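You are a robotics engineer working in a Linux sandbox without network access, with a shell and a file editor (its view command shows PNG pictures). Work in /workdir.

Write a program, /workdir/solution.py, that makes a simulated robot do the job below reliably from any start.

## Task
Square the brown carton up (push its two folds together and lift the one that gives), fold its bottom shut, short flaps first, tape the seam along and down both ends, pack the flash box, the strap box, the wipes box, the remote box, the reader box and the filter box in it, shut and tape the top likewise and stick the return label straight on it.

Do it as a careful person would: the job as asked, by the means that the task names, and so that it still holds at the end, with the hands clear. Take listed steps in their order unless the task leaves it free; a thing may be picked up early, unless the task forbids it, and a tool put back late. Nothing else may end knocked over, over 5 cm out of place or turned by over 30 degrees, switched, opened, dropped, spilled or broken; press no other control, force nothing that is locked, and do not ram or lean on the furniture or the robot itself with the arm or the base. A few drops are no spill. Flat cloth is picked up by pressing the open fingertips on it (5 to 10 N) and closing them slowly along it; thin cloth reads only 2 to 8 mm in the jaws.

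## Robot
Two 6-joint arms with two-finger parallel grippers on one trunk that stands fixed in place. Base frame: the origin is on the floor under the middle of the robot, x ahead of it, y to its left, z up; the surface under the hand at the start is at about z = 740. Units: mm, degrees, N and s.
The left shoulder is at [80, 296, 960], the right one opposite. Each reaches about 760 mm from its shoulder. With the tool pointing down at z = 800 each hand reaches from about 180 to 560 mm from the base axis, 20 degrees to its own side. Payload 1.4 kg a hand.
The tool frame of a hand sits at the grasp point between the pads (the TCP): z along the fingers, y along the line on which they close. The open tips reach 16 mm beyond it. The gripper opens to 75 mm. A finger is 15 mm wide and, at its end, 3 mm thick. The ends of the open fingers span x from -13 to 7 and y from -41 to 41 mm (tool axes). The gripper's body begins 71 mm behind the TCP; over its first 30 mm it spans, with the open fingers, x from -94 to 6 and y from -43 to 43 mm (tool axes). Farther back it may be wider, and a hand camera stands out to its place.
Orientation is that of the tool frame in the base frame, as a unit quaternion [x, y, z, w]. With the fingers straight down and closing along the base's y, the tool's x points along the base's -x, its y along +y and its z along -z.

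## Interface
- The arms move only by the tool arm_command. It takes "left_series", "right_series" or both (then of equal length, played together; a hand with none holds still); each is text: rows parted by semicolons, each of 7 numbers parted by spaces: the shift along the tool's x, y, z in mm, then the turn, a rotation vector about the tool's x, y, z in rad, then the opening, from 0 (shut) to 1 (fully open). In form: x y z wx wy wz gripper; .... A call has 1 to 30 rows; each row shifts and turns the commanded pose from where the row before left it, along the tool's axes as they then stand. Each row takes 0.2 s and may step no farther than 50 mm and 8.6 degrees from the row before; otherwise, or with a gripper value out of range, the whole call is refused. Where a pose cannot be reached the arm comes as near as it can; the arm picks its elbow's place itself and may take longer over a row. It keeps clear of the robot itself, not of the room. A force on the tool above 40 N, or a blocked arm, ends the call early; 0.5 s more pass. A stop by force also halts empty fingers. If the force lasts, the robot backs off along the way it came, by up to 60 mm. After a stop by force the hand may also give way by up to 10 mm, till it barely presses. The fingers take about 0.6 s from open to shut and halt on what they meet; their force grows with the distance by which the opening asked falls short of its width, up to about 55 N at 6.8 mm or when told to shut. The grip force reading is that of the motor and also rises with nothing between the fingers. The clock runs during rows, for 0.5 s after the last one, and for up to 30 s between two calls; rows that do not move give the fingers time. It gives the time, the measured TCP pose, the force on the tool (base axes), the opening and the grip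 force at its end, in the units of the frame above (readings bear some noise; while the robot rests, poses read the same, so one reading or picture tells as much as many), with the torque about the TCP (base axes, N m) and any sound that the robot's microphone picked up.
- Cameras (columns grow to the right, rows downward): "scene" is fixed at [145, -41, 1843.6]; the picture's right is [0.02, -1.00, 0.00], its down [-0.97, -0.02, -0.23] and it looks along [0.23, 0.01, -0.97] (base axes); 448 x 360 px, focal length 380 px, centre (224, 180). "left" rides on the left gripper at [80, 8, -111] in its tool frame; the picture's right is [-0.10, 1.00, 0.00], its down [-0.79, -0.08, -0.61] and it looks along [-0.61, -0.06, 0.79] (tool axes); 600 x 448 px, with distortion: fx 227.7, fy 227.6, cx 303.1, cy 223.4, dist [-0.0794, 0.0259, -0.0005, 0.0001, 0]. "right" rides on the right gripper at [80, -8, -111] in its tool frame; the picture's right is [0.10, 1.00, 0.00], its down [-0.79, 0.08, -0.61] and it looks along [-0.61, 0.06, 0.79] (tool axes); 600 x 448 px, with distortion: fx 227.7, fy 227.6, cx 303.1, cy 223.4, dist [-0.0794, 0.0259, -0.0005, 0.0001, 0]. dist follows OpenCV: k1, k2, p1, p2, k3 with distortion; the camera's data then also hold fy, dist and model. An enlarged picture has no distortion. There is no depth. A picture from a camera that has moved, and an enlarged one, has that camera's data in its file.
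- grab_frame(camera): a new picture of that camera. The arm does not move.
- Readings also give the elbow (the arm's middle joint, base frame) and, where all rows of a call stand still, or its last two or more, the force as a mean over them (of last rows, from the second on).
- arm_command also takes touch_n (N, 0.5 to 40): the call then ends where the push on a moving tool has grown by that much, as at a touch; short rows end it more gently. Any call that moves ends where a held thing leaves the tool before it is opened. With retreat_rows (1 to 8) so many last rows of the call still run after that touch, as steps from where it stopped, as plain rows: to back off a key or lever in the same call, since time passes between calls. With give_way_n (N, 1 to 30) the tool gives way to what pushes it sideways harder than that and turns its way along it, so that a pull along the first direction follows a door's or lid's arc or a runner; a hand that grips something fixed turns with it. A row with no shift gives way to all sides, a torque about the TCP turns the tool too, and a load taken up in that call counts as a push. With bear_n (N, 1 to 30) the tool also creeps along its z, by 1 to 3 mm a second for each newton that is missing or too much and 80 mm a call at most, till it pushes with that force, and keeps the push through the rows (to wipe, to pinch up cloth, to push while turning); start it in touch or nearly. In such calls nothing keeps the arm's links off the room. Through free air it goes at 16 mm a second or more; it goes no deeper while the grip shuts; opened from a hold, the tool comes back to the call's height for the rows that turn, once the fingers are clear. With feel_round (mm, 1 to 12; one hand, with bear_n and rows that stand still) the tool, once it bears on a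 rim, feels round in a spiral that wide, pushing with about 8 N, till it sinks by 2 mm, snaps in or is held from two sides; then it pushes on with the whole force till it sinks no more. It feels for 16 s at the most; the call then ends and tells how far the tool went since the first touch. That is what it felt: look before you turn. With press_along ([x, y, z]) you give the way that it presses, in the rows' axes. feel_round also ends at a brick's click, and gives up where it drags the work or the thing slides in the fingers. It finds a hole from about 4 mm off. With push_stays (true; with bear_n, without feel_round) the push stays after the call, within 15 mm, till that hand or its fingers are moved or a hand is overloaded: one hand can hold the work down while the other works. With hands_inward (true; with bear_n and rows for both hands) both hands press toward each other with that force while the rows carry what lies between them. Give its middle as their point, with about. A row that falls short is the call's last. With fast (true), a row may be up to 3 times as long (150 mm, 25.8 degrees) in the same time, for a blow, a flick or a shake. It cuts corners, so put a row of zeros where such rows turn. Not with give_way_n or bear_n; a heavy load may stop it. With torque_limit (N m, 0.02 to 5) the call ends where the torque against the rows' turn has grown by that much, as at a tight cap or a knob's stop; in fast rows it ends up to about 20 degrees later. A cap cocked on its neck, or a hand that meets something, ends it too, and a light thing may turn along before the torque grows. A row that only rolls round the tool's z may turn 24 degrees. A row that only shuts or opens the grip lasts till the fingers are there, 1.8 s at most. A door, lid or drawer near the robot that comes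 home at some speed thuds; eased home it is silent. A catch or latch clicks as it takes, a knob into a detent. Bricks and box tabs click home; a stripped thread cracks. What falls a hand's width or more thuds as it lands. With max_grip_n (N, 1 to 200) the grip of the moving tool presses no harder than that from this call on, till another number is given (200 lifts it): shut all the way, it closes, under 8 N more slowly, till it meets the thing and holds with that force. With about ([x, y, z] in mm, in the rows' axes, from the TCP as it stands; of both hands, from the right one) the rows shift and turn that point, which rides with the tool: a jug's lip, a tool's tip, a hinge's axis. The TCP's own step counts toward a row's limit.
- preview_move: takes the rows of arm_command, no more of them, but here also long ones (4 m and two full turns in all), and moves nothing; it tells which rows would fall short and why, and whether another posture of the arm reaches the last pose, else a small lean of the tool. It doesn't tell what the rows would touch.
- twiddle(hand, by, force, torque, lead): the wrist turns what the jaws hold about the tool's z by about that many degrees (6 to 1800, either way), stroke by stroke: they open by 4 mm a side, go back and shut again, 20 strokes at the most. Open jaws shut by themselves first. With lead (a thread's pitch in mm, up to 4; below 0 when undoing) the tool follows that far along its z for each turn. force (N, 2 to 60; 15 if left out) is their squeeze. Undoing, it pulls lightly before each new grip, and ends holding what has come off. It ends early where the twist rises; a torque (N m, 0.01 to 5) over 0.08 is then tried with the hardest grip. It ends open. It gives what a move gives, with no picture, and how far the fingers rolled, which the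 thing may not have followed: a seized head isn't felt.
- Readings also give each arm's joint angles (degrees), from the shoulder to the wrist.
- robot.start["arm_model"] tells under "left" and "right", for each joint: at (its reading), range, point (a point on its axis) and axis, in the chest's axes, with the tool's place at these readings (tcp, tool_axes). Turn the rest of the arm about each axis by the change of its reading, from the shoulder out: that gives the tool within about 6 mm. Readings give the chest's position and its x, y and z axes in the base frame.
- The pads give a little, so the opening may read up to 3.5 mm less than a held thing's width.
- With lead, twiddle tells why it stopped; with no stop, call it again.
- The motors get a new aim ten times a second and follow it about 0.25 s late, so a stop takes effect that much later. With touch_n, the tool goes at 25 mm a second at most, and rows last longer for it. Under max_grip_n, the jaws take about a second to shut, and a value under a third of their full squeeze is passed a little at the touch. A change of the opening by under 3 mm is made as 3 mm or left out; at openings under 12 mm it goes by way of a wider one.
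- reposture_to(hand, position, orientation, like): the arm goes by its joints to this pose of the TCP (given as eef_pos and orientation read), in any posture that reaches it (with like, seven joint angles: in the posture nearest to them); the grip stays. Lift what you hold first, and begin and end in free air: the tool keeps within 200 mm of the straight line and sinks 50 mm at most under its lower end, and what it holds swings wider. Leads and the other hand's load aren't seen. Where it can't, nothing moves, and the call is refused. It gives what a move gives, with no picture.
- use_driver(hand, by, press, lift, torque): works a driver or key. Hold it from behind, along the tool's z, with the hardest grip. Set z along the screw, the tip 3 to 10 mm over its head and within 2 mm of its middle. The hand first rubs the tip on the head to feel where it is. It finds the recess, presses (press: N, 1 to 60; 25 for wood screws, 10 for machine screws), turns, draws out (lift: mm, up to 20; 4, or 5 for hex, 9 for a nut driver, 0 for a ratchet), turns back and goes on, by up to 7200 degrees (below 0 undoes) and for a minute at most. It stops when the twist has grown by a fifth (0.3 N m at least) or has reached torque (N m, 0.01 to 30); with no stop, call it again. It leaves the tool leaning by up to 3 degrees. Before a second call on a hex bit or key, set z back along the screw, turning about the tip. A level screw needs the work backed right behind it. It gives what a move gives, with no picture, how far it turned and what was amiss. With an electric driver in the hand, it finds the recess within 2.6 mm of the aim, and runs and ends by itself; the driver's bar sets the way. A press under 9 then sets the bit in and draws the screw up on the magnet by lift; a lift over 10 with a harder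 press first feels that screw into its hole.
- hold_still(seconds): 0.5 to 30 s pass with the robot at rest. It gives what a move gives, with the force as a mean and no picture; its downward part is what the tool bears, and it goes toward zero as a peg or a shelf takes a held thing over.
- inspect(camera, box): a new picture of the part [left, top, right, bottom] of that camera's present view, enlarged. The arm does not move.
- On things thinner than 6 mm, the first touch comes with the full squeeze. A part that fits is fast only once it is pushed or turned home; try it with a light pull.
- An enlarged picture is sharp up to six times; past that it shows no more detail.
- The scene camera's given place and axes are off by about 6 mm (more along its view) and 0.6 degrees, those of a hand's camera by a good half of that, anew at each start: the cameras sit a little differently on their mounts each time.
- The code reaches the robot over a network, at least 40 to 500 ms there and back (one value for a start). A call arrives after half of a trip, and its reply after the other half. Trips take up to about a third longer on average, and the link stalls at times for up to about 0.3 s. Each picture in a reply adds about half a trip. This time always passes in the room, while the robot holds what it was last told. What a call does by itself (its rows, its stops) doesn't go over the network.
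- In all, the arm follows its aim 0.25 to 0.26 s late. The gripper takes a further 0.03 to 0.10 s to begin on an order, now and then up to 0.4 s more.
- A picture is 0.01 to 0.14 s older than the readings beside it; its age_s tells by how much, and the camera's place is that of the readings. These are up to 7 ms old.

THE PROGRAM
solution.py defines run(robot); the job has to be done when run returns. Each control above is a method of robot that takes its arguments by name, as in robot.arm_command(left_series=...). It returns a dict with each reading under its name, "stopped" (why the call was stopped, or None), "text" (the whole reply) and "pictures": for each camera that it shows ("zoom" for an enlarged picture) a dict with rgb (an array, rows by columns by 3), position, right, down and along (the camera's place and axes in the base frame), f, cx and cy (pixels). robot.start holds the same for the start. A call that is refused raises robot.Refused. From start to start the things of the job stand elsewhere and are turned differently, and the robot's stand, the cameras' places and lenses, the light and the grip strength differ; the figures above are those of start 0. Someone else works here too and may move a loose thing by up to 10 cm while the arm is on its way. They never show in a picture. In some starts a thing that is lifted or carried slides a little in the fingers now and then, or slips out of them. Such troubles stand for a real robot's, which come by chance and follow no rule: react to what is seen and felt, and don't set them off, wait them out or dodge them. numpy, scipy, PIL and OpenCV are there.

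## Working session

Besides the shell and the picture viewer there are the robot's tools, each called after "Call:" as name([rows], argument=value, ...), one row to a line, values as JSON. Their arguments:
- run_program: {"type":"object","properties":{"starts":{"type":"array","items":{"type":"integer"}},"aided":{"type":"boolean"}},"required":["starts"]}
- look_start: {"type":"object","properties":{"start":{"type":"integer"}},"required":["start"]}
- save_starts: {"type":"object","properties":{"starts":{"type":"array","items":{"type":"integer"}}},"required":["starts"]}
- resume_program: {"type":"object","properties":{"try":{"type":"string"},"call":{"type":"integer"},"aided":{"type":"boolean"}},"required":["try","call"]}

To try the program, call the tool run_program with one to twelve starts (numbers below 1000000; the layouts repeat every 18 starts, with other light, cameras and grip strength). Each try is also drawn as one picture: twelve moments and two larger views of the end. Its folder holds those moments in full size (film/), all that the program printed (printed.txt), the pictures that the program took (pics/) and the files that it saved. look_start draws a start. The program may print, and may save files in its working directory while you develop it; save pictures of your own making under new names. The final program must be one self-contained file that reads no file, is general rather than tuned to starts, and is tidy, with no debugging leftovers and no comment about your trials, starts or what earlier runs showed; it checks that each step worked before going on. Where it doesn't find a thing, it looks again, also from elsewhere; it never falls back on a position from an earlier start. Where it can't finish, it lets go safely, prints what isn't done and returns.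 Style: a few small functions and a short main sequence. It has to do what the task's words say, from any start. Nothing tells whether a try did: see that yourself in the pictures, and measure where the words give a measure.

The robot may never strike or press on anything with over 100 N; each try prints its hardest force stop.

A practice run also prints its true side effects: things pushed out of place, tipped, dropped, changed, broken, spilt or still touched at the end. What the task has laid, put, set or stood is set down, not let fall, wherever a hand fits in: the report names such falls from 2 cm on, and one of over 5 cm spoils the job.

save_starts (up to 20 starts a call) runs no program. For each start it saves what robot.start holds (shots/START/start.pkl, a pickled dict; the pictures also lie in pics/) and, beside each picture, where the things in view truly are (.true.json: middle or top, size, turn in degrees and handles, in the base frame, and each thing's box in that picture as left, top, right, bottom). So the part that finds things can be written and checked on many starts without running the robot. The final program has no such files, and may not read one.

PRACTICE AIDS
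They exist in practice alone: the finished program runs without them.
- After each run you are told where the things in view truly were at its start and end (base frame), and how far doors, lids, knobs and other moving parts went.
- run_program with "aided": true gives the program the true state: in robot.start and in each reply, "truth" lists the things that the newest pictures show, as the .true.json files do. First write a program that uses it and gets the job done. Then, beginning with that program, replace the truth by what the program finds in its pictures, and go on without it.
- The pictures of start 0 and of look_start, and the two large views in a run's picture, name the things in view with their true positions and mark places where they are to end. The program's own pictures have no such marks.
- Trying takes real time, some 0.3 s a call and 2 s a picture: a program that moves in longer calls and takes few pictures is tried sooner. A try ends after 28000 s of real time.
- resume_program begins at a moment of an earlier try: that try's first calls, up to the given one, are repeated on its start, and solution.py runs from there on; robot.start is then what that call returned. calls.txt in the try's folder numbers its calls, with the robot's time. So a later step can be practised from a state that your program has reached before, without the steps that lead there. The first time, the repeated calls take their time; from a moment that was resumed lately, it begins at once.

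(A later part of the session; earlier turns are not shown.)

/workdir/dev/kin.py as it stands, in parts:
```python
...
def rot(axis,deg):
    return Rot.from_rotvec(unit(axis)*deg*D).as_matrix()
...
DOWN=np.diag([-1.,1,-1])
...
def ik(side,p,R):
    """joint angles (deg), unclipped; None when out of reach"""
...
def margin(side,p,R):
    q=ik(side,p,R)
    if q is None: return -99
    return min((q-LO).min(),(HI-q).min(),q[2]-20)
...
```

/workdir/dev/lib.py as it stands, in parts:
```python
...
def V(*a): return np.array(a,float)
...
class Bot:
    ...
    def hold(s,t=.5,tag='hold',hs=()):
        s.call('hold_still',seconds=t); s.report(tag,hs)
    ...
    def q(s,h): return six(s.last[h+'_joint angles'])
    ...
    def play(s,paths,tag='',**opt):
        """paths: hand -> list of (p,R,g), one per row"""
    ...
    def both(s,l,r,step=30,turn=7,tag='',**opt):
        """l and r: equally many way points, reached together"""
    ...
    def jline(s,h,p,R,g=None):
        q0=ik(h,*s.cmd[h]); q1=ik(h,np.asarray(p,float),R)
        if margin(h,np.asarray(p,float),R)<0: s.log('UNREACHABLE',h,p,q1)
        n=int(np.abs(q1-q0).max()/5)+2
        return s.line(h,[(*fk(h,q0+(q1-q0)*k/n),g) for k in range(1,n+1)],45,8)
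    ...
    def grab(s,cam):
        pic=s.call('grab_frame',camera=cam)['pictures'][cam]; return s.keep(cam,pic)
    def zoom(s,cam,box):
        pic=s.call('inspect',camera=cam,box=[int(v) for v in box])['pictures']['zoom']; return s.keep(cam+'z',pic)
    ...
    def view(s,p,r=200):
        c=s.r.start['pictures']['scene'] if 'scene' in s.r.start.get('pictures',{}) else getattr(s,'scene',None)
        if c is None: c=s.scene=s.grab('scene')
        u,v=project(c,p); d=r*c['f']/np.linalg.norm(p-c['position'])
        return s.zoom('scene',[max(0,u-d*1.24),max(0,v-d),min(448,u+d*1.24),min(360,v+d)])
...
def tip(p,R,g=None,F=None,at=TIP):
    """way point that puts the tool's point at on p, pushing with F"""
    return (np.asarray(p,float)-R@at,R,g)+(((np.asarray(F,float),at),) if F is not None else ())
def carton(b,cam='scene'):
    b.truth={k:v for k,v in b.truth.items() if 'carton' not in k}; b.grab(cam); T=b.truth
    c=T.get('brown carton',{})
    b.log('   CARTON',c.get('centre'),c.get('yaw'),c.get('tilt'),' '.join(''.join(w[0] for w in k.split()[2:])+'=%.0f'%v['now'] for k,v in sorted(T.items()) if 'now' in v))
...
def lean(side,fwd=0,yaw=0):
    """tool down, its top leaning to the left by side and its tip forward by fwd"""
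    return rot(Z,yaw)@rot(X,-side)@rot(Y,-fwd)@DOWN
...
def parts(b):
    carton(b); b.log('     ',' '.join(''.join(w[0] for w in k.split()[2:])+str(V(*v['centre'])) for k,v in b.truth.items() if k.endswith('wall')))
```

```bash
cd /workdir/dev; cat > scan2.py <<'E'
from lib import *
S={'left':1,'right':-1}
def pose(h,c,a,side,cam):
    s=S[h]; R=rot(Y,-a)@rot(X,-s*side)@DOWN@rot(Z,90*s*cam)
    return tip(c+V(0,s*111.5,0),R)[:2]
HULL=np.array([[x,y,z] for x,ys,z in((-94,43,-71),(6,43,-71),(-94,43,-101),(6,43,-101),(100,25,-91),(100,25,-131),(-84,40,-206),(-4,40,-206),(-84,40,-126),(-4,40,-126)) for y in(-ys,ys)],float)
for cam in(1,-1):
  for side in(55,62,70):
    print('cam',cam,'side',side)
    for z in(815,850,880,920):
        row=''
        for x in(330,370,410,450,490):
            ok=[]
            for a in range(-70,100,5):
                p,R=pose('left',V(x,0,z),a,side,cam); q=ik('left',p,R)
                if q is None or margin('left',p,R)<4 or q[2]>163: continue
                P=p+HULL@R.T
                if P[:,2].min()<795 or ((P[:,0]<160)&(P[:,2]<900)).any(): continue
                ok.append(a)
            row+=' %4d..%3d |'%(min(ok),max(ok)) if ok else '     --    |'
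        print('  z',z,row)
E
python3 scan2.py
```

```text
cam 1 side 55
  z 815      --    |     --    |     --    |     --    |     --    |
  z 850   -50.. 30 |  -40.. 45 |  -35.. 60 |  -30.. 65 |  -20.. 70 |
  z 880   -45.. 35 |  -40.. 45 |  -30.. 65 |  -25.. 70 |  -20.. 75 |
  z 920   -40.. 45 |  -35.. 55 |  -25.. 70 |  -20.. 80 |  -15.. 80 |
cam 1 side 62
  z 815      --    |     --    |     --    |     --    |     --    |
  z 850   -50.. 30 |  -45.. 45 |  -40.. 60 |  -30.. 65 |  -25.. 75 |
  z 880   -50.. 35 |  -40.. 50 |  -35.. 70 |  -30.. 70 |  -20.. 75 |
  z 920   -40.. 40 |  -35.. 55 |  -30.. 75 |  -25.. 80 |  -15.. 85 |
cam 1 side 70
  z 815      --    |     --    |     --    |     --    |     --    |
  z 850   -55..-55 |   55.. 60 |   55.. 65 |   55.. 70 |   55.. 75 |
  z 880   -55.. 35 |  -45.. 55 |  -40.. 70 |  -30.. 75 |  -25.. 80 |
  z 920   -45.. 45 |  -40.. 60 |  -35.. 75 |  -30.. 80 |  -20.. 85 |
cam -1 side 55
  z 815      --    |     --    |     --    |     --    |     --    |
  z 850   -55.. 50 |  -50.. 65 |  -45.. 70 |  -35.. 75 |  -25.. 80 |
  z 880   -55.. 45 |  -45.. 70 |  -40.. 75 |  -30.. 80 |  -25.. 85 |
  z 920   -45.. 50 |  -40.. 75 |  -35.. 80 |  -25.. 85 |  -20.. 90 |
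cam -1 side 62
  z 815      --    |     --    |     --    |     --    |     --    |
  z 850   -25.. 25 |  -25.. 25 |  -25.. 70 |  -25.. 75 |  -25.. 85 |
  z 880   -55.. 65 |  -50.. 70 |  -45.. 75 |  -35.. 80 |  -30.. 85 |
  z 920   -50.. 65 |  -45.. 75 |  -35.. 80 |  -30.. 85 |  -25.. 90 |
cam -1 side 70
  z 815      --    |     --    |     --    |     --    |     --    |
  z 850      --    |     --    |     --    |   80.. 80 |   80.. 85 |
  z 880   -60.. 65 |  -55.. 70 |  -50.. 80 |  -40.. 85 |  -30.. 90 |
  z 920   -55.. 75 |  -50.. 80 |  -40.. 85 |  -35.. 90 |  -30.. 95 |
```

```bash
cd /workdir/dev; cat >> steps.py <<'E'
def hug(h,c,yaw,a,out=0,F=0,side=62,g=.8,half=111.5):
    s=S[h]; M=rot(Z,yaw)
    return tip(c+M@V(0,s*(half+out),0),M@rot(Y,-a)@rot(X,-s*side)@DOWN@rot(Z,-90*s),g,M@V(0,-s*F,0),V(5,0,16))
def hugs(b,way,step=15,tag='',**k):
    b.both(*[[hug(h,*w,**k) for w in way] for h in H],step=step,tag=tag)
def hugon(b,c,yaw,a,up=70,F=6,**k):
    b.play({h:b.jline(h,*hug(h,c+Z*up,yaw,a,35,**k)[:3]) for h in H})
    hugs(b,[(c,yaw,a,20)],**k); hugs(b,[(c,yaw,a,0,0),(c,yaw,a,0,F)],step=5,**k)
def hugoff(b,c,yaw,a,up=70,**k):
    hugs(b,[(c,yaw,a,0,0),(c,yaw,a,25,0)],step=5,**k); hugs(b,[(c+Z*up,yaw,a,35,0)],**k)
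def quarter(b,c,yaw,end,yaw1,far,a0=55,F=6):
    """turn by 90 deg, the near end up; far: how far the far lower edge lies beyond the grip"""
    hugon(b,c,yaw,a0,F=F); carton(b); low=c[2]-740
    for ts in((0,),(15,30),(45,60),(75,90)):
        way=[]
        for t in ts:
            p=c+(V(*end,0)-c)*t/90; p[2]=740+low*np.cos(t*D)+far*np.sin(t*D)+14
            way.append((p,yaw+(yaw1-yaw)*t/90,a0-t,0,F))
        hugs(b,way); carton(b)
    p=V(*end,740+far-2); hugs(b,[(p,yaw1,a0-90,0,F)],step=4); carton(b)
    hugoff(b,p,yaw1,a0-90,40); parts(b)
E
cat > exp.py <<'E'
from steps import *
def run(robot):
    b=Bot(robot)
    b.go('right',(V(370,-200,980),lean(-30,20),0))
    c=V(414,-41,850)+rot(Z,4)@V(-10,0,0)
    quarter(b,c,4,(400,0),0,137)
    b.view(c,260)
E
```

```text
(no output)
```

Call:
resume_program(try="037_start0", call=35, aided=true)

```text
start 0: the program ran to its end; ended at 74 s after 20 calls; force stops 0; side effects: rt carton back is still touched; picture: runs/043_start0/film.png
truly, at the start (base frame, mm): brown carton middle [400.0, 5.0, 742.0], turned -90.0 degrees; flash box middle [530.0, 314.0, 764.0], turned -90.0 degrees; brown carton inside top [355.0, 5.0, 818.0], turned -90.0 degrees; strap box middle [530.0, 224.0, 760.0], turned -90.0 degrees; wipes box middle [325.0, 314.0, 758.0], turned -90.0 degrees; remote box middle [317.0, 224.0, 757.0], turned -90.0 degrees; reader box middle [420.0, 224.0, 755.0], turned -90.0 degrees; filter box middle [425.0, 314.0, 754.0], turned -90.0 degrees; return label middle [474.0, -510.0, 815.0], turned -90.0 degrees; brown carton front bottom flap middle [311.0, 5.0, 742.0], turned to 0.0 degrees (shut 90.0, open 0.0); brown carton left bottom flap middle [315.0, 40.0, 748.0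], turned to 0.0 degrees (shut 90.0, open 0.0); brown carton back bottom flap middle [311.0, -145.0, 751.0], turned to 0.0 degrees (shut 90.0, open 0.0); brown carton left wall middle [400.0, 40.0, 748.0], turned to 2.0 degrees (shut 90.0, open 0.0); brown carton back wall middle [400.0, -145.0, 751.0], turned to 178.0 degrees (shut 90.0, open 0.0); loan tray middle [425.0, 270.0, 746.0], turned -90.0 degrees; brown carton front top flap middle [489.0, 5.0, 742.0], turned to 0.0 degrees (shut 90.0, open 0.0)
truly, at the end (base frame, mm): brown carton middle [402.0, -36.0, 742.0], turned -88.0 degrees; flash box middle [530.0, 314.0, 764.0], turned -90.0 degrees; brown carton inside top [358.0, -37.0, 818.0], turned -88.0 degrees; strap box middle [530.0, 224.0, 760.0], turned -90.0 degrees; wipes box middle [325.0, 314.0, 758.0], turned -90.0 degrees; remote box middle [317.0, 224.0, 757.0], turned -90.0 degrees; reader box middle [420.0, 224.0, 755.0], turned -90.0 degrees; filter box middle [425.0, 314.0, 754.0], turned -90.0 degrees; return label middle [474.0, -510.0, 815.0], turned -90.0 degrees; brown carton back wall middle [404.0, -71.0, 891.0], turned to 103.7 degrees (shut 90.0, open 0.0); brown carton right wall middle [408.0, -165.0, 816.0], turned to 76.3 degrees (shut 90.0, open 0.0); brown carton back top flap middle [493.0, -67.0, 891.0], turned to 0.0 degrees (shut 90.0, open 0.0); brown carton left wall middle [398.0, 58.0, 817.0], turned to 76.3 degrees (shut 90.0, open 0.0); brown carton back bottom flap middle [315.0, -75.0, 891.0], turned to 0.0 degrees (shut 90.0, open 0.0); brown carton right top flap middle [493.0, -161.0, 816.0], turned to -0.0 degrees (shut 90.0, open 0.0); brown carton right bottom flap middle [323.0, -168.0, 816.0], turned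 to -0.0 degrees (shut 90.0, open 0.0)
truly, parts that move: brown carton front bottom flap turns from 90 (shut) to 0 (open) degrees: 0 at the start, 0 to 0.4 on the way, 0.4 at the end; brown carton left bottom flap turns from 90 (shut) to 0 (open) degrees: 0 at the start, 0 to 0 on the way, 0 at the end; brown carton back bottom flap turns from 90 (shut) to 0 (open) degrees: 0 at the start, 0 to 0 on the way, 0 at the end; brown carton left wall turns from 90 (shut) to 0 (open) degrees: 2 at the start, 2 to 97.6 on the way, 76.3 at the end; brown carton back wall turns from 90 (shut) to 0 (open) degrees: 178 at the start, 82.4 to 178 on the way, 103.7 at the end; brown carton front top flap turns from 90 (shut) to 0 (open) degrees: 0 at the start, 0 to 0 on the way, 0 at the end; brown carton right bottom flap turns from 90 (shut) to 0 (open) degrees: -0 at the start, -0 to -0 on the way, -0 at the end; brown carton right wall turns from 90 (shut) to 0 (open) degrees: 90 at the start, 76.3 to 97.6 on the way, 76.3 at the end
```

```bash
cd /workdir; W=170 tools/l 50; tools/fe
```

```text
/workdir/runs/043_start0
resumed from /workdir/runs/037_start0/state.pk 35
#36 t=49.5 r tip[375.6 -191.5 962.9] e[-2. 0.8 -3.9] r[0.4 0.7 -0.1] F[-1.7 0.8 -1.5] w0.0 q[2 -2 115 44 62 18] 
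#37 t=55.0 l tip[399.8 108.3 916.8] e[0.6 1. 0.6] r[0.3 -0.5 0.1] F[-0.7 -0.3 2.] w60.5 q[3 22 147 -51 34 100] 
#37 t=55.0 r tip[419.5 -188.9 917.] e[-0.3 0.9 0.9] r[-0.4 0.1 0.3] F[0.2 0.9 0.4] w59.8 q[-13 27 124 8 16 58] 
#38 t=56.9 l tip[399.3 94.2 846.2] e[-0.8 1.9 0.1] r[0.2 -0.1 -0.1] F[-0.8 -0.5 0.8] w60.5 q[6 43 145 -71 36 103] 
#38 t=56.9 r tip[419.2 -174.4 847.9] e[0.4 0.5 1.6] r[0.1 -0.1 0.1] F[-0.3 -0.9 0.9] w59.8 q[-11 40 128 -17 17 66] 
#39 t=59.0 l tip[400.3 74.7 846.8] e[-1.2 2.4 0.6] r[-0. -0.4 -0.2] F[-1.4 7.8 1.7] w60.5 q[10 44 144 -74 40 106] 
#39 t=59.0 r tip[419.9 -157.4 847.4] e[2.3 -2.4 1.2] r[-0.1 -0.4 -0.3] F[1.8 -8.8 1.1] w59.8 q[-8 40 131 -28 18 74] 
 CARTON [416.0, -43.0, 742.0] -85.0 0 bw=90 lbf=0 ltf=0 lw=90 rbf=-0 rtf=-0 rw=90
#41 t=60.2 l tip[400.2 74.8 855.3] e[-1.3 2.5 -4.8] r[0.3 0.6 0.1] F[-1.3 7.9 -1.6] w60.5 q[10 41 145 -70 40 106] 
#41 t=60.2 r tip[419. -157.7 856.4] e[1.4 -2.6 -3.6] r[-0.6 0.1 -0.7] F[0.2 -6.4 -1.9] w59.8 q[-8 37 132 -26 19 74] 
 CARTON [414.0, -44.0, 750.0] -86.0 1 bbf=0 bw=90 lbf=0 ltf=0 lw=90 rbf=-0 rtf=-0 rw=90
#43 t=62.4 l tip[396. 85.7 906.5] e[-4.2 -0.5 -5.1] r[0.7 -0.5 -0.2] F[-1.1 4.4 -0.7] w60.5 q[7 21 136 -15 33 108] 
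#43 t=62.4 r tip[412.5 -143.3 908.7] e[1.6 -1.7 -2.9] r[-0.7 -0.7 -0.2] F[-0.4 -4.7 -1.3] w59.8 q[-5 27 120 21 25 78] 
 CARTON [406.0, -40.0, 742.0] -86.0 0 bw=87 lbf=0 ltf=0 lw=93 rbf=-0 rtf=-0 rw=93
#45 t=65.0 l tip[391.8 89.5 925.6] e[-6. -10.3 4.3] r[-1.2 -0.6 -1.6] F[-1.7 -0.3 -0.5] w60.5 q[5 26 117 32 26 104] 
#45 t=65.0 r tip[400.3 -117.3 925.9] e[-2.9 10.3 4.5] r[1.5 -0.2 1.1] F[-0.2 -0.1 0.3] w59.8 q[-1 31 108 52 26 87] 
 CARTON [403.0, -36.0, 742.0] -88.0 0 bbf=0 btf=0 bw=91 lbf=0 lw=89 rbf=-0 rw=89
#47 t=67.2 l tip[392.3 103. 889.4] e[-3.7 -10.8 3.7] r[-0.8 -0.2 -0.8] F[-1.4 -0.6 -0.3] w60.5 q[3 45 98 70 26 97] 
#47 t=67.2 r tip[407.7 -100. 927.2] e[10.4 12.9 40.2] r[7.1 -4.1 -2.2] F[-2.8 0.4 10.5] w59.5 q[1 43 97 73 19 92] 
 CARTON [403.0, -36.0, 742.0] -88.0 0 bbf=0 btf=0 bw=84 lbf=0 ltf=0 lw=96 rw=96
#49 t=68.9 l tip[392.9 103.5 874.3] e[-3.1 -10.3 4.6] r[-0.8 -0.1 -0.7] F[-1. 0.3 0.8] w60.5 q[3 48 97 68 26 96] 
#49 t=68.9 r tip[411.9 -95.9 927.3] e[14.5 16.6 55.7] r[9.2 -3.8 -3.] F[-2.4 1.5 15.1] w59.2 q[2 44 96 73 17 92] 
 CARTON [403.0, -36.0, 743.0] -87.0 1 bbf=0 btf=0 bw=82 lbf=0 ltf=0 lw=98 rw=98
#51 t=71.7 l tip[395.3 137. 870.4] e[-0.8 -1.9 0.9] r[-0.1 -0.4 -0.2] F[-1.1 -0.1 0.8] w60.5 q[-3 50 95 74 29 89] 
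#51 t=71.7 r tip[421.6 -134.6 927.3] e[23.3 2.8 56.] r[8.3 -5.3 -5.4] F[-1.3 -1.2 15.1] w59.2 q[-4 46 93 79 20 85] 
#52 t=73.2 l tip[394.9 147.2 905.7] e[-1.2 -1.7 -4.] r[-0.1 0.4 0.] F[-2.1 -1.2 0.1] w60.5 q[-4 46 94 82 30 87] 
#52 t=73.2 r tip[409.7 -145.9 924.5] e[12.5 2.3 14.2] r[3.6 -2.1 -2.6] F[1.2 -0.8 4.5] w59.8 q[-6 45 92 84 26 85] 
 CARTON [402.0, -36.0, 742.0] -88.0 0 bbf=0 btf=0 bw=104 lw=76 rbf=-0 rtf=-0 rw=76
 bw[404. -71. 891.] rw[408. -165. 816.] lw[398. 58. 817.]
```

View /workdir/pics/m.png

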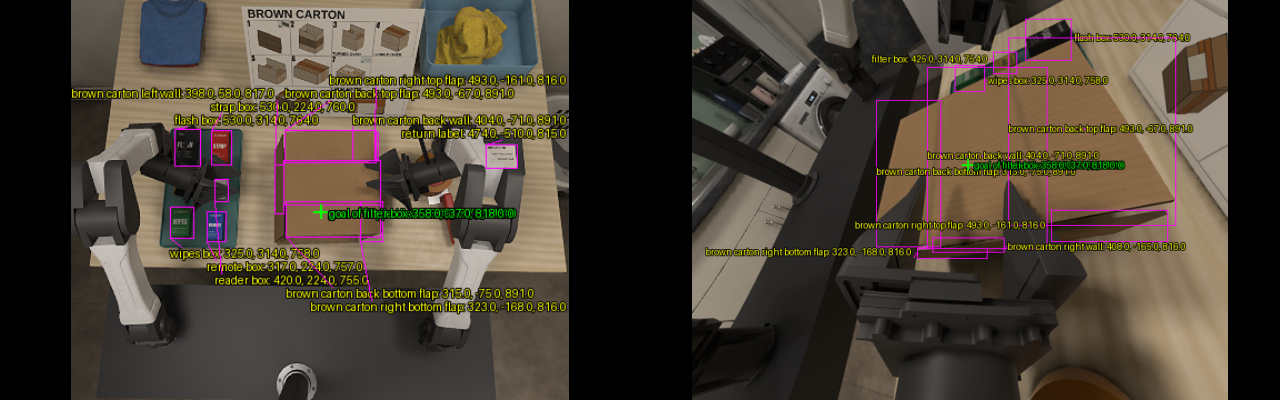

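```bash
cd /workdir/dev; cat > exp.py <<'E'
from steps import *
def run(robot):
    b=Bot(robot)
    c=V(414,-41,850)+rot(Z,4)@V(-10,0,0)
    for dz in (20,30,45,60):
        hugs(b,[(c+Z*dz,4,55,0,6)],step=5); carton(b)
    b.hold(3); carton(b)
    for a in (50,45,40,35,30,25):
        hugs(b,[(c+Z*70,4,a,0,6)],step=5); carton(b)
    b.grab('left'); b.grab('right')
E
```

```text
(no output)
```

Call:
resume_program(try="043_start0", call=41, aided=true)

```text
start 0: the program ran to its end; ended at 78 s after 24 calls; force stops 0; side effects: rt carton right is still touched; rt carton back is still touched; picture: runs/044_start0/film.png
truly, at the start (base frame, mm): brown carton middle [400.0, 5.0, 742.0], turned -90.0 degrees; flash box middle [530.0, 314.0, 764.0], turned -90.0 degrees; brown carton inside top [355.0, 5.0, 818.0], turned -90.0 degrees; strap box middle [530.0, 224.0, 760.0], turned -90.0 degrees; wipes box middle [325.0, 314.0, 758.0], turned -90.0 degrees; remote box middle [317.0, 224.0, 757.0], turned -90.0 degrees; reader box middle [420.0, 224.0, 755.0], turned -90.0 degrees; filter box middle [425.0, 314.0, 754.0], turned -90.0 degrees; return label middle [474.0, -510.0, 815.0], turned -90.0 degrees; brown carton front bottom flap middle [311.0, 5.0, 742.0], turned to 0.0 degrees (shut 90.0, open 0.0); brown carton left bottom flap middle [315.0, 40.0, 748.0], turned to 0.0 degrees (shut 90.0, open 0.0); brown carton back bottom flap middle [311.0, -145.0, 751.0], turned to 0.0 degrees (shut 90.0, open 0.0); brown carton left wall middle [400.0, 40.0, 748.0], turned to 2.0 degrees (shut 90.0, open 0.0); brown carton back wall middle [400.0, -145.0, 751.0], turned to 178.0 degrees (shut 90.0, open 0.0); loan tray middle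 [425.0, 270.0, 746.0], turned -90.0 degrees; brown carton front top flap middle [489.0, 5.0, 742.0], turned to 0.0 degrees (shut 90.0, open 0.0)
truly, at the end (base frame, mm): brown carton middle [374.0, -27.0, 772.0], turned -82.0 degrees; flash box middle [530.0, 314.0, 764.0], turned -90.0 degrees; strap box middle [530.0, 224.0, 760.0], turned -90.0 degrees; wipes box middle [325.0, 314.0, 758.0], turned -90.0 degrees; remote box middle [317.0, 224.0, 757.0], turned -90.0 degrees; reader box middle [420.0, 224.0, 755.0], turned -90.0 degrees; return label middle [474.0, -510.0, 815.0], turned -90.0 degrees; brown carton right wall middle [390.0, -142.0, 879.0], turned to 66.6 degrees (shut 90.0, open 0.0); brown carton right top flap middle [474.0, -130.0, 879.0], turned to -0.0 degrees (shut 90.0, open 0.0); brown carton left wall middle [360.0, 71.0, 818.0], turned to 66.6 degrees (shut 90.0, open 0.0); brown carton right bottom flap middle [306.0, -154.0, 879.0], turned to -0.0 degrees (shut 90.0, open 0.0); brown carton left top flap middle [444.0, 83.0, 818.0], turned to 0.0 degrees (shut 90.0, open 0.0); brown carton back wall middle [376.0, -44.0, 925.0], turned to 113.4 degrees (shut 90.0, open 0.0); brown carton back top flap middle [464.0, -32.0, 925.0], turned to 0.0 degrees (shut 90.0, open 0.0); brown carton left bottom flap middle [276.0, 59.0, 818.0], turned to 0.0 degrees (shut 90.0, open 0.0); brown carton back bottom flap middle [288.0, -57.0, 925.0], turned to 0.0 degrees (shut 90.0, open 0.0)
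truly, parts that move: brown carton front bottom flap turns from 90 (shut) to 0 (open) degrees: 0 at the start, 0 to 0.4 on the way, 0.4 at the end; brown carton left bottom flap turns from 90 (shut) to 0 (open) degrees: 0 at the start, 0 to 0 on the way, 0 at the end; brown carton back bottom flap turns from 90 (shut) to 0 (open) degrees: 0 at the start, 0 to 0 on the way, 0 at the end; brown carton left wall turns from 90 (shut) to 0 (open) degrees: 2 at the start, 2 to 89.8 on the way, 66.6 at the end; brown carton back wall turns from 90 (shut) to 0 (open) degrees: 178 at the start, 90 to 178 on the way, 113.4 at the end; brown carton front top flap turns from 90 (shut) to 0 (open) degrees: 0 at the start, 0 to 0 on the way, 0 at the end; brown carton right bottom flap turns from 90 (shut) to 0 (open) degrees: -0 at the start, -0 to -0 on the way, -0 at the end; brown carton right wall turns from 90 (shut) to 0 (open) degrees: 90 at the start, 64.7 to 90 on the way, 66.6 at the end
```

```bash
cd /workdir; W=120 tools/l 50; tools/pm.py -k left,right -c 2
```

```text
/workdir/runs/044_start0
resumed from /workdir/runs/043_start0/state.pk 41
#42 t=61.3 l tip[400.1 74.7 860.6] e[-1.4 2.4 -5.4] r[0.3 0.7 -0.] F[-0.1 6.8 -1.2] w60.5 q[10 39 145 -69 40 106] 
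#42 t=61.3 r tip[419.9 -157.7 861.3] e[2.3 -2.6 -4.7] r[-0.7 0.1 -0.9] F[1. -6.6 -1.] w59.8 q[-8 36 132 -25 20 74] 
 CARTON [414.0, -43.0, 755.0] -85.0 1 bbf=0 bw=90 lbf=0 ltf=0 lw=90 rbf=-0 rtf=-0 rw=90
#44 t=62.7 l tip[400.4 74.8 871.] e[-1.1 2.4 -5.] r[0.3 0.6 0.1] F[0.3 6.4 -1.3] w60.5 q[10 36 146 -66 40 106] 
#44 t=62.7 r tip[420.6 -157.4 871.1] e[3. -2.2 -4.9] r[-0.8 0.1 -1.] F[0.4 -6.8 -1.5] w59.8 q[-8 34 132 -23 20 75] 
 CARTON [414.0, -43.0, 765.0] -85.0 1 bbf=0 bw=90 lbf=0 ltf=0 lw=90 rbf=-0 rtf=-0 rw=90
#46 t=64.3 l tip[400.8 74.9 886.1] e[-0.7 2.5 -5.] r[0.3 0.6 0.1] F[-0.7 7.3 -2.] w60.5 q[10 32 146 -62 40 106] 
#46 t=64.3 r tip[421. -157.5 886.3] e[3.4 -2.4 -4.6] r[-1. 0.1 -1.] F[1.1 -6.7 -1.8] w59.8 q[-8 30 132 -20 20 75] 
 CARTON [415.0, -43.0, 780.0] -85.0 1 bbf=0 bw=90 lbf=0 ltf=0 lw=90 rbf=-0 rtf=-0 rw=90
#48 t=65.8 l tip[400.1 75. 899.6] e[-1.4 2.6 -6.4] r[0.5 0.8 0.2] F[0.1 7.3 -2.2] w60.5 q[10 28 146 -58 40 106] 
#48 t=65.8 r tip[419.8 -157.9 900.9] e[2.2 -2.7 -5.] r[-1. 0.3 -1.] F[0.3 -7.7 -1.] w59.8 q[-8 27 132 -16 20 74] 
 CARTON [413.0, -44.0, 794.0] -85.0 1 bw=90 lbf=0 ltf=0 lw=90 rbf=-0 rtf=-0 rw=90
 CARTON [413.0, -44.0, 794.0] -85.0 1 bw=90 lbf=0 ltf=0 lw=90 rbf=-0 rtf=-0 rw=90
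#52 t=71.5 l tip[395.5 68.2 912.7] e[-5.4 -3.8 -3.1] r[0. -0.3 -1.5] F[-1. 1.8 -0.6] w60.5 q[11 24 145 -50 39 107] 
#52 t=71.5 r tip[414.9 -150.1 910.6] e[-1.9 4.8 -5.] r[-0.3 0.6 0.6] F[0.8 -2.7 -0.3] w59.8 q[-7 26 129 -5 20 73] 
 CARTON [393.0, -31.0, 775.0] -77.0 17 bbf=0 bw=113 lbf=0 ltf=0 lw=67 rbf=-0 rtf=-0 rw=67
#54 t=72.7 l tip[392.7 65.4 915.5] e[-7.6 -6.6 0.1] r[-0.1 -0.6 -2.2] F[0.2 0.7 -1.3] w60.5 q[11 22 144 -44 38 108] 
#54 t=72.7 r tip[411.5 -148.1 913.1] e[-4.7 6.7 -2.2] r[0.6 1.2 1.1] F[-0.1 -0.9 -0.3] w59.8 q[-7 26 126 4 20 72] 
 CARTON [386.0, -29.0, 776.0] -79.0 18 btf=0 bw=115 lbf=0 ltf=0 lw=65 rbf=-0 rtf=-0 rw=65
#56 t=73.8 l tip[393.6 64.6 915.] e[-6.3 -7.3 -0.] r[-0.2 -0.5 -2.1] F[-1.2 0.7 -0.5] w60.5 q[11 21 142 -38 37 110] 
#56 t=73.8 r tip[412.2 -148.4 917.7] e[-3.6 6.4 2.6] r[0.8 0.5 1.4] F[-0.7 -0.6 -0.3] w59.8 q[-7 26 123 12 20 71] 
 CARTON [384.0, -29.0, 776.0] -79.0 18 btf=0 bw=115 lbf=0 ltf=0 lw=65 rbf=-0 rtf=-0 rw=65
#58 t=75.0 l tip[392.8 64.8 915.6] e[-6.7 -7.1 0.8] r[-0.5 -0.6 -2.1] F[-0.4 1. 0.7] w60.5 q[11 21 141 -32 36 112] 
#58 t=75.0 r tip[411.6 -148.5 917.5] e[-3.8 6.3 2.8] r[0.7 0.1 1.3] F[1.5 -1.1 -0.4] w59.8 q[-6 27 120 19 21 70] 
 CARTON [380.0, -28.0, 774.0] -80.0 17 btf=0 bw=114 lbf=0 ltf=0 lw=66 rbf=-0 rtf=-0 rw=66
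#60 t=76.2 l tip[392.1 64.2 915.2] e[-6.9 -7.7 0.8] r[-0.4 -0.6 -2.] F[0.2 1. -0.6] w60.5 q[11 20 139 -27 36 113] 
#60 t=76.2 r tip[410.9 -148.8 916.8] e[-4.1 6.1 2.3] r[1. 0.2 1.] F[0.1 -1. -0.2] w59.8 q[-6 28 118 25 22 71] 
 CARTON [377.0, -27.0, 773.0] -81.0 16 btf=0 bw=114 lbf=0 ltf=0 lw=66 rbf=-0 rtf=-0 rw=66
#62 t=77.3 l tip[391.7 64.7 914.2] e[-6.8 -7.2 0.1] r[-0.3 -1. -2.] F[-0.3 1.1 -0.3] w60.5 q[11 20 137 -21 35 114] 
#62 t=77.3 r tip[409.6 -147.4 916.5] e[-4.9 7.6 2.3] r[0.8 0.3 1.2] F[-2. -1.5 -0.1] w59.8 q[-6 29 115 32 23 71] 
 CARTON [374.0, -27.0, 772.0] -82.0 16 btf=0 bw=113 lbf=0 ltf=0 lw=67 rbf=-0 rtf=-0 rw=67
/workdir/runs/044_start0 (964, 360) 2
```

View /workdir/pics/m.png

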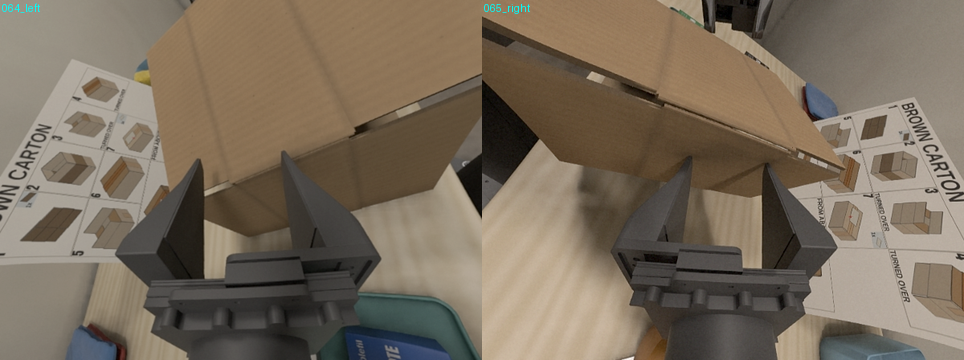

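```bash
cd /workdir/dev; cat > exp.py <<'E'
from steps import *
def run(robot):
    b=Bot(robot)
    c=V(414,-41,850)+rot(Z,4)@V(-10,0,0)
    for a in (52,49,46,43,40):
        hugs(b,[(c+Z*45,4,a,0,6)],step=5); carton(b)
    for dz in (55,60,65,70,80,100):
        hugs(b,[(c+Z*dz,4,40,0,6)],step=5); carton(b)
E
```

```text
(no output)
```

Call:
resume_program(try="044_start0", call=46, aided=true)

```text
start 0: the program ran to its end; ended at 79 s after 22 calls; force stops 0; side effects: none; picture: runs/045_start0/film.png
truly, at the start (base frame, mm): brown carton middle [400.0, 5.0, 742.0], turned -90.0 degrees; flash box middle [530.0, 314.0, 764.0], turned -90.0 degrees; brown carton inside top [355.0, 5.0, 818.0], turned -90.0 degrees; strap box middle [530.0, 224.0, 760.0], turned -90.0 degrees; wipes box middle [325.0, 314.0, 758.0], turned -90.0 degrees; remote box middle [317.0, 224.0, 757.0], turned -90.0 degrees; reader box middle [420.0, 224.0, 755.0], turned -90.0 degrees; filter box middle [425.0, 314.0, 754.0], turned -90.0 degrees; return label middle [474.0, -510.0, 815.0], turned -90.0 degrees; brown carton front bottom flap middle [311.0, 5.0, 742.0], turned to 0.0 degrees (shut 90.0, open 0.0); brown carton left bottom flap middle [315.0, 40.0, 748.0], turned to 0.0 degrees (shut 90.0, open 0.0); brown carton back bottom flap middle [311.0, -145.0, 751.0], turned to 0.0 degrees (shut 90.0, open 0.0); brown carton left wall middle [400.0, 40.0, 748.0], turned to 2.0 degrees (shut 90.0, open 0.0); brown carton back wall middle [400.0, -145.0, 751.0], turned to 178.0 degrees (shut 90.0, open 0.0); loan tray middle [425.0, 270.0, 746.0], turned -90.0 degrees; brown carton front top flap middle [489.0, 5.0, 742.0], turned to 0.0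 degrees (shut 90.0, open 0.0)
truly, at the end (base frame, mm): brown carton middle [395.0, 0.0, 742.0], turned -84.0 degrees; flash box middle [530.0, 314.0, 764.0], turned -90.0 degrees; strap box middle [530.0, 224.0, 760.0], turned -90.0 degrees; wipes box middle [325.0, 314.0, 758.0], turned -90.0 degrees; remote box middle [317.0, 224.0, 757.0], turned -90.0 degrees; reader box middle [420.0, 224.0, 755.0], turned -90.0 degrees; return label middle [474.0, -510.0, 815.0], turned -90.0 degrees; brown carton back wall middle [398.0, -35.0, 891.0], turned to 103.9 degrees (shut 90.0, open 0.0); brown carton left wall middle [385.0, 94.0, 817.0], turned to 76.1 degrees (shut 90.0, open 0.0); brown carton right wall middle [408.0, -129.0, 816.0], turned to 76.1 degrees (shut 90.0, open 0.0); brown carton back bottom flap middle [310.0, -44.0, 891.0], turned to 0.0 degrees (shut 90.0, open 0.0); brown carton back top flap middle [487.0, -26.0, 891.0], turned to 0.1 degrees (shut 90.0, open 0.0); brown carton right bottom flap middle [323.0, -137.0, 816.0], turned to -0.0 degrees (shut 90.0, open 0.0); brown carton left bottom flap middle [301.0, 85.0, 817.0], turned to 0.0 degrees (shut 90.0, open 0.0); brown carton left top flap middle [470.0, 102.0, 817.0], turned to 0.0 degrees (shut 90.0, open 0.0); brown carton right top flap middle [492.0, -120.0, 816.0], turned to -0.0 degrees (shut 90.0, open 0.0)
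truly, parts that move: brown carton front bottom flap turns from 90 (shut) to 0 (open) degrees: 0 at the start, 0 to 0.4 on the way, 0.3 at the end; brown carton left bottom flap turns from 90 (shut) to 0 (open) degrees: 0 at the start, 0 to 0 on the way, 0 at the end; brown carton back bottom flap turns from 90 (shut) to 0 (open) degrees: 0 at the start, 0 to 0 on the way, 0 at the end; brown carton left wall turns from 90 (shut) to 0 (open) degrees: 2 at the start, 2 to 89.8 on the way, 76.1 at the end; brown carton back wall turns from 90 (shut) to 0 (open) degrees: 178 at the start, 90.2 to 178 on the way, 103.9 at the end; brown carton front top flap turns from 90 (shut) to 0 (open) degrees: 0 at the start, 0 to 0 on the way, 0 at the end; brown carton right wall turns from 90 (shut) to 0 (open) degrees: 89.7 at the start, 62.8 to 89.8 on the way, 76.1 at the end; brown carton right bottom flap turns from 90 (shut) to 0 (open) degrees: -0 at the start, -0 to -0 on the way, -0 at the end
```

```bash
cd /workdir; W=120 tools/l 50
```

```text
/workdir/runs/045_start0
resumed from /workdir/runs/044_start0/state.pk 46
#47 t=65.2 l tip[398.2 73.3 883.8] e[-3. 1. -6.8] r[0.7 0.8 -0.2] F[-0.7 4. -0.5] w60.5 q[10 31 146 -58 40 106] 
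#47 t=65.2 r tip[416.3 -154.9 885.7] e[-0.9 0.1 -5.] r[-0.6 0.4 -0.1] F[0.7 -3.2 -1.4] w59.8 q[-8 30 130 -14 20 73] 
 CARTON None None None bbf=0 btf=0 bw=103 fbf=0 lbf=0 ltf=0 lw=77 rbf=-0 rtf=-0 rw=77
#49 t=66.3 l tip[393.7 65.8 889.1] e[-6.9 -6.2 -1.6] r[0. -0.4 -1.9] F[0.2 0.9 -0.8] w60.5 q[11 30 145 -55 39 107] 
#49 t=66.3 r tip[414.1 -150.6 889.1] e[-2.6 4.3 -1.6] r[0.2 0.2 0.9] F[-0.6 -1.3 -1.] w59.8 q[-7 30 129 -8 19 73] 
 CARTON None None None bbf=0 btf=0 bw=113 fbf=0 lbf=0 ltf=0 lw=67 rbf=-0 rtf=-0 rw=67
#51 t=67.6 l tip[392.3 64.9 891.4] e[-8. -7. 0.8] r[-0.4 -0.9 -2.4] F[-0.2 0.8 -0.3] w60.5 q[11 29 144 -53 38 108] 
#51 t=67.6 r tip[411.4 -147.7 889.6] e[-4.9 7.1 -0.9] r[0.8 0.9 1.2] F[-1.6 -0.4 -0.1] w59.8 q[-7 30 128 -3 20 73] 
 CARTON None None None bbf=0 btf=0 bw=116 fbf=0 lbf=0 ltf=0 lw=64 rbf=-0 rtf=-0 rw=64
#53 t=68.8 l tip[392.8 64.4 891.] e[-7.3 -7.5 0.7] r[-0.4 -0.5 -2.4] F[-1. 1.2 -0.1] w60.5 q[11 28 143 -48 37 109] 
#53 t=68.8 r tip[411.7 -147.8 891.7] e[-4.4 6.9 1.3] r[1.1 0.5 1.4] F[-0.1 -1.1 -0.1] w59.8 q[-7 30 126 2 20 72] 
 CARTON None None None bbf=0 btf=0 bw=117 fbf=0 lbf=0 ltf=0 lw=63 rbf=-0 rtf=-0 rw=63
#55 t=70.3 l tip[392. 63.8 891.] e[-7.8 -8.1 0.9] r[-0.5 -0.4 -2.5] F[-0.1 1.7 0.5] w60.5 q[11 28 143 -45 37 110] 
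#55 t=70.3 r tip[411.5 -148. 891.6] e[-4.3 6.8 1.5] r[0.8 0.7 1.5] F[0.8 -1.1 -1.2] w59.8 q[-6 30 124 7 20 71] 
 CARTON None None None bbf=0 btf=0 bw=117 fbf=0 lbf=0 ltf=0 lw=63 rbf=-0 rtf=-0 rw=63
#57 t=71.6 l tip[392.1 63.9 901.5] e[-7.7 -8. 1.4] r[-0.6 -0.6 -2.5] F[0.1 0.1 -0.9] w60.5 q[11 25 143 -42 37 110] 
#57 t=71.6 r tip[411.9 -147.5 898.8] e[-3.9 7.3 -1.3] r[0.8 0.5 1.4] F[0.9 -2.2 -0.4] w59.8 q[-6 29 124 8 20 71] 
 CARTON None None None bbf=0 btf=0 bw=117 fbf=0 lbf=0 ltf=0 lw=63 rbf=-0 rtf=-0 rw=63
#59 t=72.8 l tip[392.4 63.6 906.5] e[-7.4 -8.2 1.3] r[-0.7 -0.6 -2.5] F[0.3 0.1 -1.] w60.5 q[11 24 142 -41 37 110] 
#59 t=72.8 r tip[411.8 -147.1 904.8] e[-4. 7.7 -0.3] r[0.9 0.5 1.3] F[1. -1.3 -1.] w59.8 q[-6 28 124 9 20 72] 
 CARTON None None None bbf=0 btf=0 bw=117 fbf=0 lbf=0 ltf=0 lw=63 rbf=-0 rtf=-0 rw=63
#61 t=74.0 l tip[392.2 63.6 910.] e[-7.6 -8.2 -0.1] r[-0.6 -0.4 -2.5] F[0.3 1.4 0.4] w60.5 q[11 23 142 -40 37 110] 
#61 t=74.0 r tip[409.6 -147.4 908.6] e[-6.1 7.4 -1.5] r[0.8 1. 1.4] F[-0.5 -0.7 -0.7] w59.8 q[-6 27 124 10 20 71] 
 CARTON None None None bbf=0 btf=0 bw=117 fbf=0 lbf=0 ltf=0 lw=63 rbf=-0 rtf=-0 rw=63
#63 t=75.2 l tip[391.4 63.8 914.5] e[-8.4 -8. -0.6] r[-0.6 -0.2 -2.5] F[-0.6 0.7 -0.4] w60.5 q[11 22 142 -38 37 110] 
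#63 t=75.2 r tip[410.1 -147.3 913.3] e[-5.7 7.5 -1.7] r[0.9 1. 1.4] F[0.9 -1. 0.2] w59.8 q[-6 26 124 11 20 71] 
 CARTON None None None bbf=0 btf=0 bw=116 fbf=0 lbf=0 ltf=0 lw=64 rbf=-0 rtf=-0 rw=64
#65 t=76.6 l tip[391.7 63.7 924.3] e[-8.1 -8.1 -0.7] r[-0.4 -0.1 -2.5] F[0.6 1.3 -0.7] w60.5 q[11 19 142 -35 37 110] 
#65 t=76.6 r tip[411. -147.1 923.1] e[-4.7 7.7 -1.9] r[0.9 1. 1.4] F[0.1 -1.5 -0.6] w59.8 q[-6 25 123 14 20 71] 
 CARTON None None None bbf=0 btf=0 bw=113 fbf=0 lbf=0 ltf=0 lw=67 rbf=-0 rtf=-0 rw=67
#67 t=78.4 l tip[393.1 62.6 946.] e[-6.7 -9.2 0.8] r[-0.7 -0.7 -2.6] F[1.2 1.2 -0.7] w60.5 q[11 15 141 -30 37 110] 
#67 t=78.4 r tip[411.1 -147.3 943.] e[-4.7 7.5 -2.] r[0.8 1.1 1.4] F[0.1 -0.5 0.2] w59.8 q[-6 22 122 18 21 71] 
 CARTON None None None bbf=0 btf=0 bw=104 fbf=0 lbf=0 ltf=0 lw=76 rbf=-0 rtf=-0 rw=76
```

```bash
cd /workdir/dev; cat > exp.py <<'E'
from steps import *
def run(robot):
    b=Bot(robot)
    c=V(414,-41,850)+rot(Z,4)@V(-10,0,0)
    for a in (55,54.5,54,53.5,53,52.5,52,51.5):
        hugs(b,[(c+Z*45,4,a,0,6)],step=5); parts(b); b.zoom('left',[180,110,420,290]); b.zoom('right',[180,110,420,290])
E
```

```text
(no output)
```

Call:
resume_program(try="044_start0", call=46, aided=true)

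```text
start 0: the program ran to its end; ended at 79 s after 32 calls; force stops 0; side effects: rt carton right is still touched; rt carton left is still touched; picture: runs/046_start0/film.png
truly, at the start (base frame, mm): brown carton middle [400.0, 5.0, 742.0], turned -90.0 degrees; flash box middle [530.0, 314.0, 764.0], turned -90.0 degrees; brown carton inside top [355.0, 5.0, 818.0], turned -90.0 degrees; strap box middle [530.0, 224.0, 760.0], turned -90.0 degrees; wipes box middle [325.0, 314.0, 758.0], turned -90.0 degrees; remote box middle [317.0, 224.0, 757.0], turned -90.0 degrees; reader box middle [420.0, 224.0, 755.0], turned -90.0 degrees; filter box middle [425.0, 314.0, 754.0], turned -90.0 degrees; return label middle [474.0, -510.0, 815.0], turned -90.0 degrees; brown carton front bottom flap middle [311.0, 5.0, 742.0], turned to 0.0 degrees (shut 90.0, open 0.0); brown carton left bottom flap middle [315.0, 40.0, 748.0], turned to 0.0 degrees (shut 90.0, open 0.0); brown carton back bottom flap middle [311.0, -145.0, 751.0], turned to 0.0 degrees (shut 90.0, open 0.0); brown carton left wall middle [400.0, 40.0, 748.0], turned to 2.0 degrees (shut 90.0, open 0.0); brown carton back wall middle [400.0, -145.0, 751.0], turned to 178.0 degrees (shut 90.0, open 0.0); loan tray middle [425.0, 270.0, 746.0], turned -90.0 degrees; brown carton front top flap middle [489.0, 5.0, 742.0], turned to 0.0 degrees (shut 90.0, open 0.0)
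truly, at the end (base frame, mm): flash box middle [530.0, 314.0, 764.0], turned -90.0 degrees; strap box middle [530.0, 224.0, 760.0], turned -90.0 degrees; remote box middle [317.0, 224.0, 757.0], turned -90.0 degrees; reader box middle [420.0, 224.0, 755.0], turned -90.0 degrees; return label middle [474.0, -510.0, 815.0], turned -90.0 degrees; brown carton right wall middle [420.0, -152.0, 858.0], turned to 77.7 degrees (shut 90.0, open 0.0); brown carton left wall middle [395.0, 67.0, 819.0], turned to 77.7 degrees (shut 90.0, open 0.0); brown carton right bottom flap middle [335.0, -161.0, 858.0], turned to -0.0 degrees (shut 90.0, open 0.0); brown carton right top flap middle [504.0, -142.0, 858.0], turned to -0.0 degrees (shut 90.0, open 0.0); brown carton left bottom flap middle [310.0, 58.0, 819.0], turned to 0.0 degrees (shut 90.0, open 0.0); brown carton left top flap middle [479.0, 77.0, 819.0], turned to 0.0 degrees (shut 90.0, open 0.0); brown carton back wall middle [407.0, -44.0, 915.0], turned to 102.3 degrees (shut 90.0, open 0.0); brown carton back bottom flap middle [319.0, -54.0, 915.0], turned to 0.0 degrees (shut 90.0, open 0.0); brown carton back top flap middle [496.0, -34.0, 915.0], turned to 0.0 degrees (shut 90.0, open 0.0); brown carton front bottom flap middle [319.0, -50.0, 762.0], turned to 0.3 degrees (shut 90.0, open 0.0); red tape gun middle [425.0, -355.0, 769.0], turned 10.0 degrees
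truly, parts that move: brown carton front bottom flap turns from 90 (shut) to 0 (open) degrees: 0 at the start, 0 to 0.4 on the way, 0.3 at the end; brown carton left bottom flap turns from 90 (shut) to 0 (open) degrees: 0 at the start, 0 to 0 on the way, 0 at the end; brown carton back bottom flap turns from 90 (shut) to 0 (open) degrees: 0 at the start, 0 to 0 on the way, 0 at the end; brown carton left wall turns from 90 (shut) to 0 (open) degrees: 2 at the start, 2 to 89.8 on the way, 77.7 at the end; brown carton back wall turns from 90 (shut) to 0 (open) degrees: 178 at the start, 90.2 to 178 on the way, 102.3 at the end; brown carton front top flap turns from 90 (shut) to 0 (open) degrees: 0 at the start, 0 to 0 on the way, 0 at the end; brown carton right wall turns from 90 (shut) to 0 (open) degrees: 89.8 at the start, 77.7 to 89.8 on the way, 77.7 at the end; brown carton right bottom flap turns from 90 (shut) to 0 (open) degrees: -0 at the start, -0 to -0 on the way, -0 at the end
```

```bash
cd /workdir; W=120 tools/l 50; tools/pm.py -k leftz,rightz -c 4 -s .7
```

```text
/workdir/runs/046_start0
resumed from /workdir/runs/044_start0/state.pk 46
#47 t=65.1 l tip[400.6 74.7 885.8] e[-0.9 2.3 -5.3] r[0.3 0.6 0.1] F[-0.3 6.9 -1.4] w60.5 q[10 32 146 -62 40 106] 
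#47 t=65.1 r tip[421.1 -157.4 886.] e[3.5 -2.3 -4.9] r[-0.9 0. -1.] F[0.5 -6.8 -1.1] w59.8 q[-8 31 132 -20 20 75] 
 CARTON None None None bbf=0 btf=0 bw=90 fbf=0 lbf=0 ltf=0 lw=90 rbf=-0 rtf=-0 rw=90
 lw[406. 68. 857.] rw[425. -155. 857.] bw[417. -44. 934.]
#51 t=66.9 l tip[400.1 74.9 885.] e[-1.3 2.5 -6.] r[0.4 0.6 0.1] F[0.2 6.3 -0.9] w60.5 q[10 32 146 -62 40 106] 
#51 t=66.9 r tip[420.1 -157.5 885.7] e[2.6 -2.4 -5.2] r[-0.9 0.1 -0.7] F[-0.2 -6.4 -1.2] w59.8 q[-8 31 131 -18 20 74] 
 CARTON None None None bbf=0 btf=0 bw=90 fbf=0 lbf=0 ltf=0 lw=90 rbf=-0 rtf=-0 rw=90
 lw[405. 68. 856.] rw[424. -155. 856.] bw[416. -44. 933.]
#55 t=68.7 l tip[400. 74.9 885.4] e[-1.4 2.5 -5.5] r[0.5 0.4 -0.] F[-1.2 7.2 -1.3] w60.5 q[10 32 146 -61 40 105] 
#55 t=68.7 r tip[420.5 -157.1 886.6] e[2.9 -2. -4.3] r[-0.8 -0. -0.9] F[0.7 -7.1 -0.3] w59.8 q[-8 30 131 -18 20 75] 
 CARTON None None None bbf=0 btf=0 bw=91 fbf=0 lbf=0 ltf=0 lw=89 rbf=-0 rtf=-0 rw=89
 lw[405. 68. 857.] rw[424. -155. 857.] bw[417. -44. 934.]
#59 t=70.6 l tip[399.2 74.9 884.9] e[-2.1 2.5 -5.9] r[0.7 0.6 0.] F[-0.7 7.1 -1.2] w60.5 q[10 31 146 -60 40 105] 
#59 t=70.6 r tip[419.9 -157.2 886.6] e[2.5 -2.1 -4.3] r[-0.7 0.2 -0.8] F[0.7 -7.2 -0.6] w59.8 q[-8 30 131 -17 20 74] 
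 CARTON None None None bbf=0 btf=0 bw=91 fbf=0 lbf=0 ltf=0 lw=89 rbf=-0 rtf=-0 rw=89
 lw[404. 68. 856.] rw[423. -155. 857.] bw[417. -44. 933.]
#63 t=72.4 l tip[400.2 75.1 885.4] e[-1.2 2.7 -5.4] r[0.7 0.3 0.3] F[-1.1 7. -0.7] w60.5 q[10 31 146 -60 40 106] 
#63 t=72.4 r tip[420.2 -157.3 886.7] e[2.6 -2.2 -4.2] r[-0.7 -0.2 -0.9] F[0.7 -7.7 0.1] w59.8 q[-8 30 131 -17 20 74] 
 CARTON None None None bbf=0 btf=0 bw=91 fbf=0 lbf=0 ltf=0 lw=89 rbf=-0 rtf=-0 rw=89
 lw[405. 68. 856.] rw[423. -155. 857.] bw[417. -44. 933.]
#67 t=74.1 l tip[399.8 75.2 884.4] e[-1.6 2.8 -6.3] r[0.7 0.5 0.3] F[-0.1 7.1 -2.] w60.5 q[10 31 146 -60 40 106] 
#67 t=74.1 r tip[419.5 -157.1 886.4] e[2.1 -2.1 -4.4] r[-0.5 -0.1 -0.7] F[0.2 -6.6 -0.4] w59.8 q[-8 30 131 -16 20 74] 
 CARTON None None None bbf=0 btf=0 bw=91 fbf=0 lbf=0 ltf=0 lw=89 rbf=-0 rtf=-0 rw=89
 lw[404. 68. 855.] rw[422. -155. 857.] bw[417. -44. 932.]
#71 t=75.9 l tip[399.5 75.2 884.] e[-1.9 2.8 -6.7] r[0.8 0.3 0.3] F[-0.1 6.7 -2.6] w60.5 q[10 31 146 -59 40 106] 
#71 t=75.9 r tip[419.2 -157.2 886.5] e[1.8 -2.1 -4.3] r[-0.5 -0.2 -0.6] F[1. -6.8 0.1] w59.8 q[-8 30 131 -15 20 74] 
 CARTON None None None bbf=0 btf=0 bw=91 fbf=0 lbf=0 ltf=0 lw=89 rbf=-0 rtf=-0 rw=89
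 lw[404. 68. 855.] rw[422. -155. 857.] bw[417. -43. 932.]
#75 t=77.7 l tip[398.3 72.9 884.3] e[-2.9 0.6 -6.3] r[0.7 0.4 -0.3] F[-0.6 3.8 0.6] w60.5 q[10 31 146 -58 40 106] 
#75 t=77.7 r tip[416.9 -155.3 885.9] e[-0.3 -0.3 -4.8] r[-0.5 0.2 -0.4] F[0.5 -3.8 0.] w59.8 q[-8 30 130 -14 20 74] 
 CARTON None None None bbf=0 btf=0 bw=102 fbf=0 lbf=0 ltf=0 lw=78 rbf=-0 rtf=-0 rw=78
 rw[419. -152. 858.] lw[395. 67. 819.] bw[407. -44. 915.]
/workdir/runs/046_start0 (1344, 1004) 16
```

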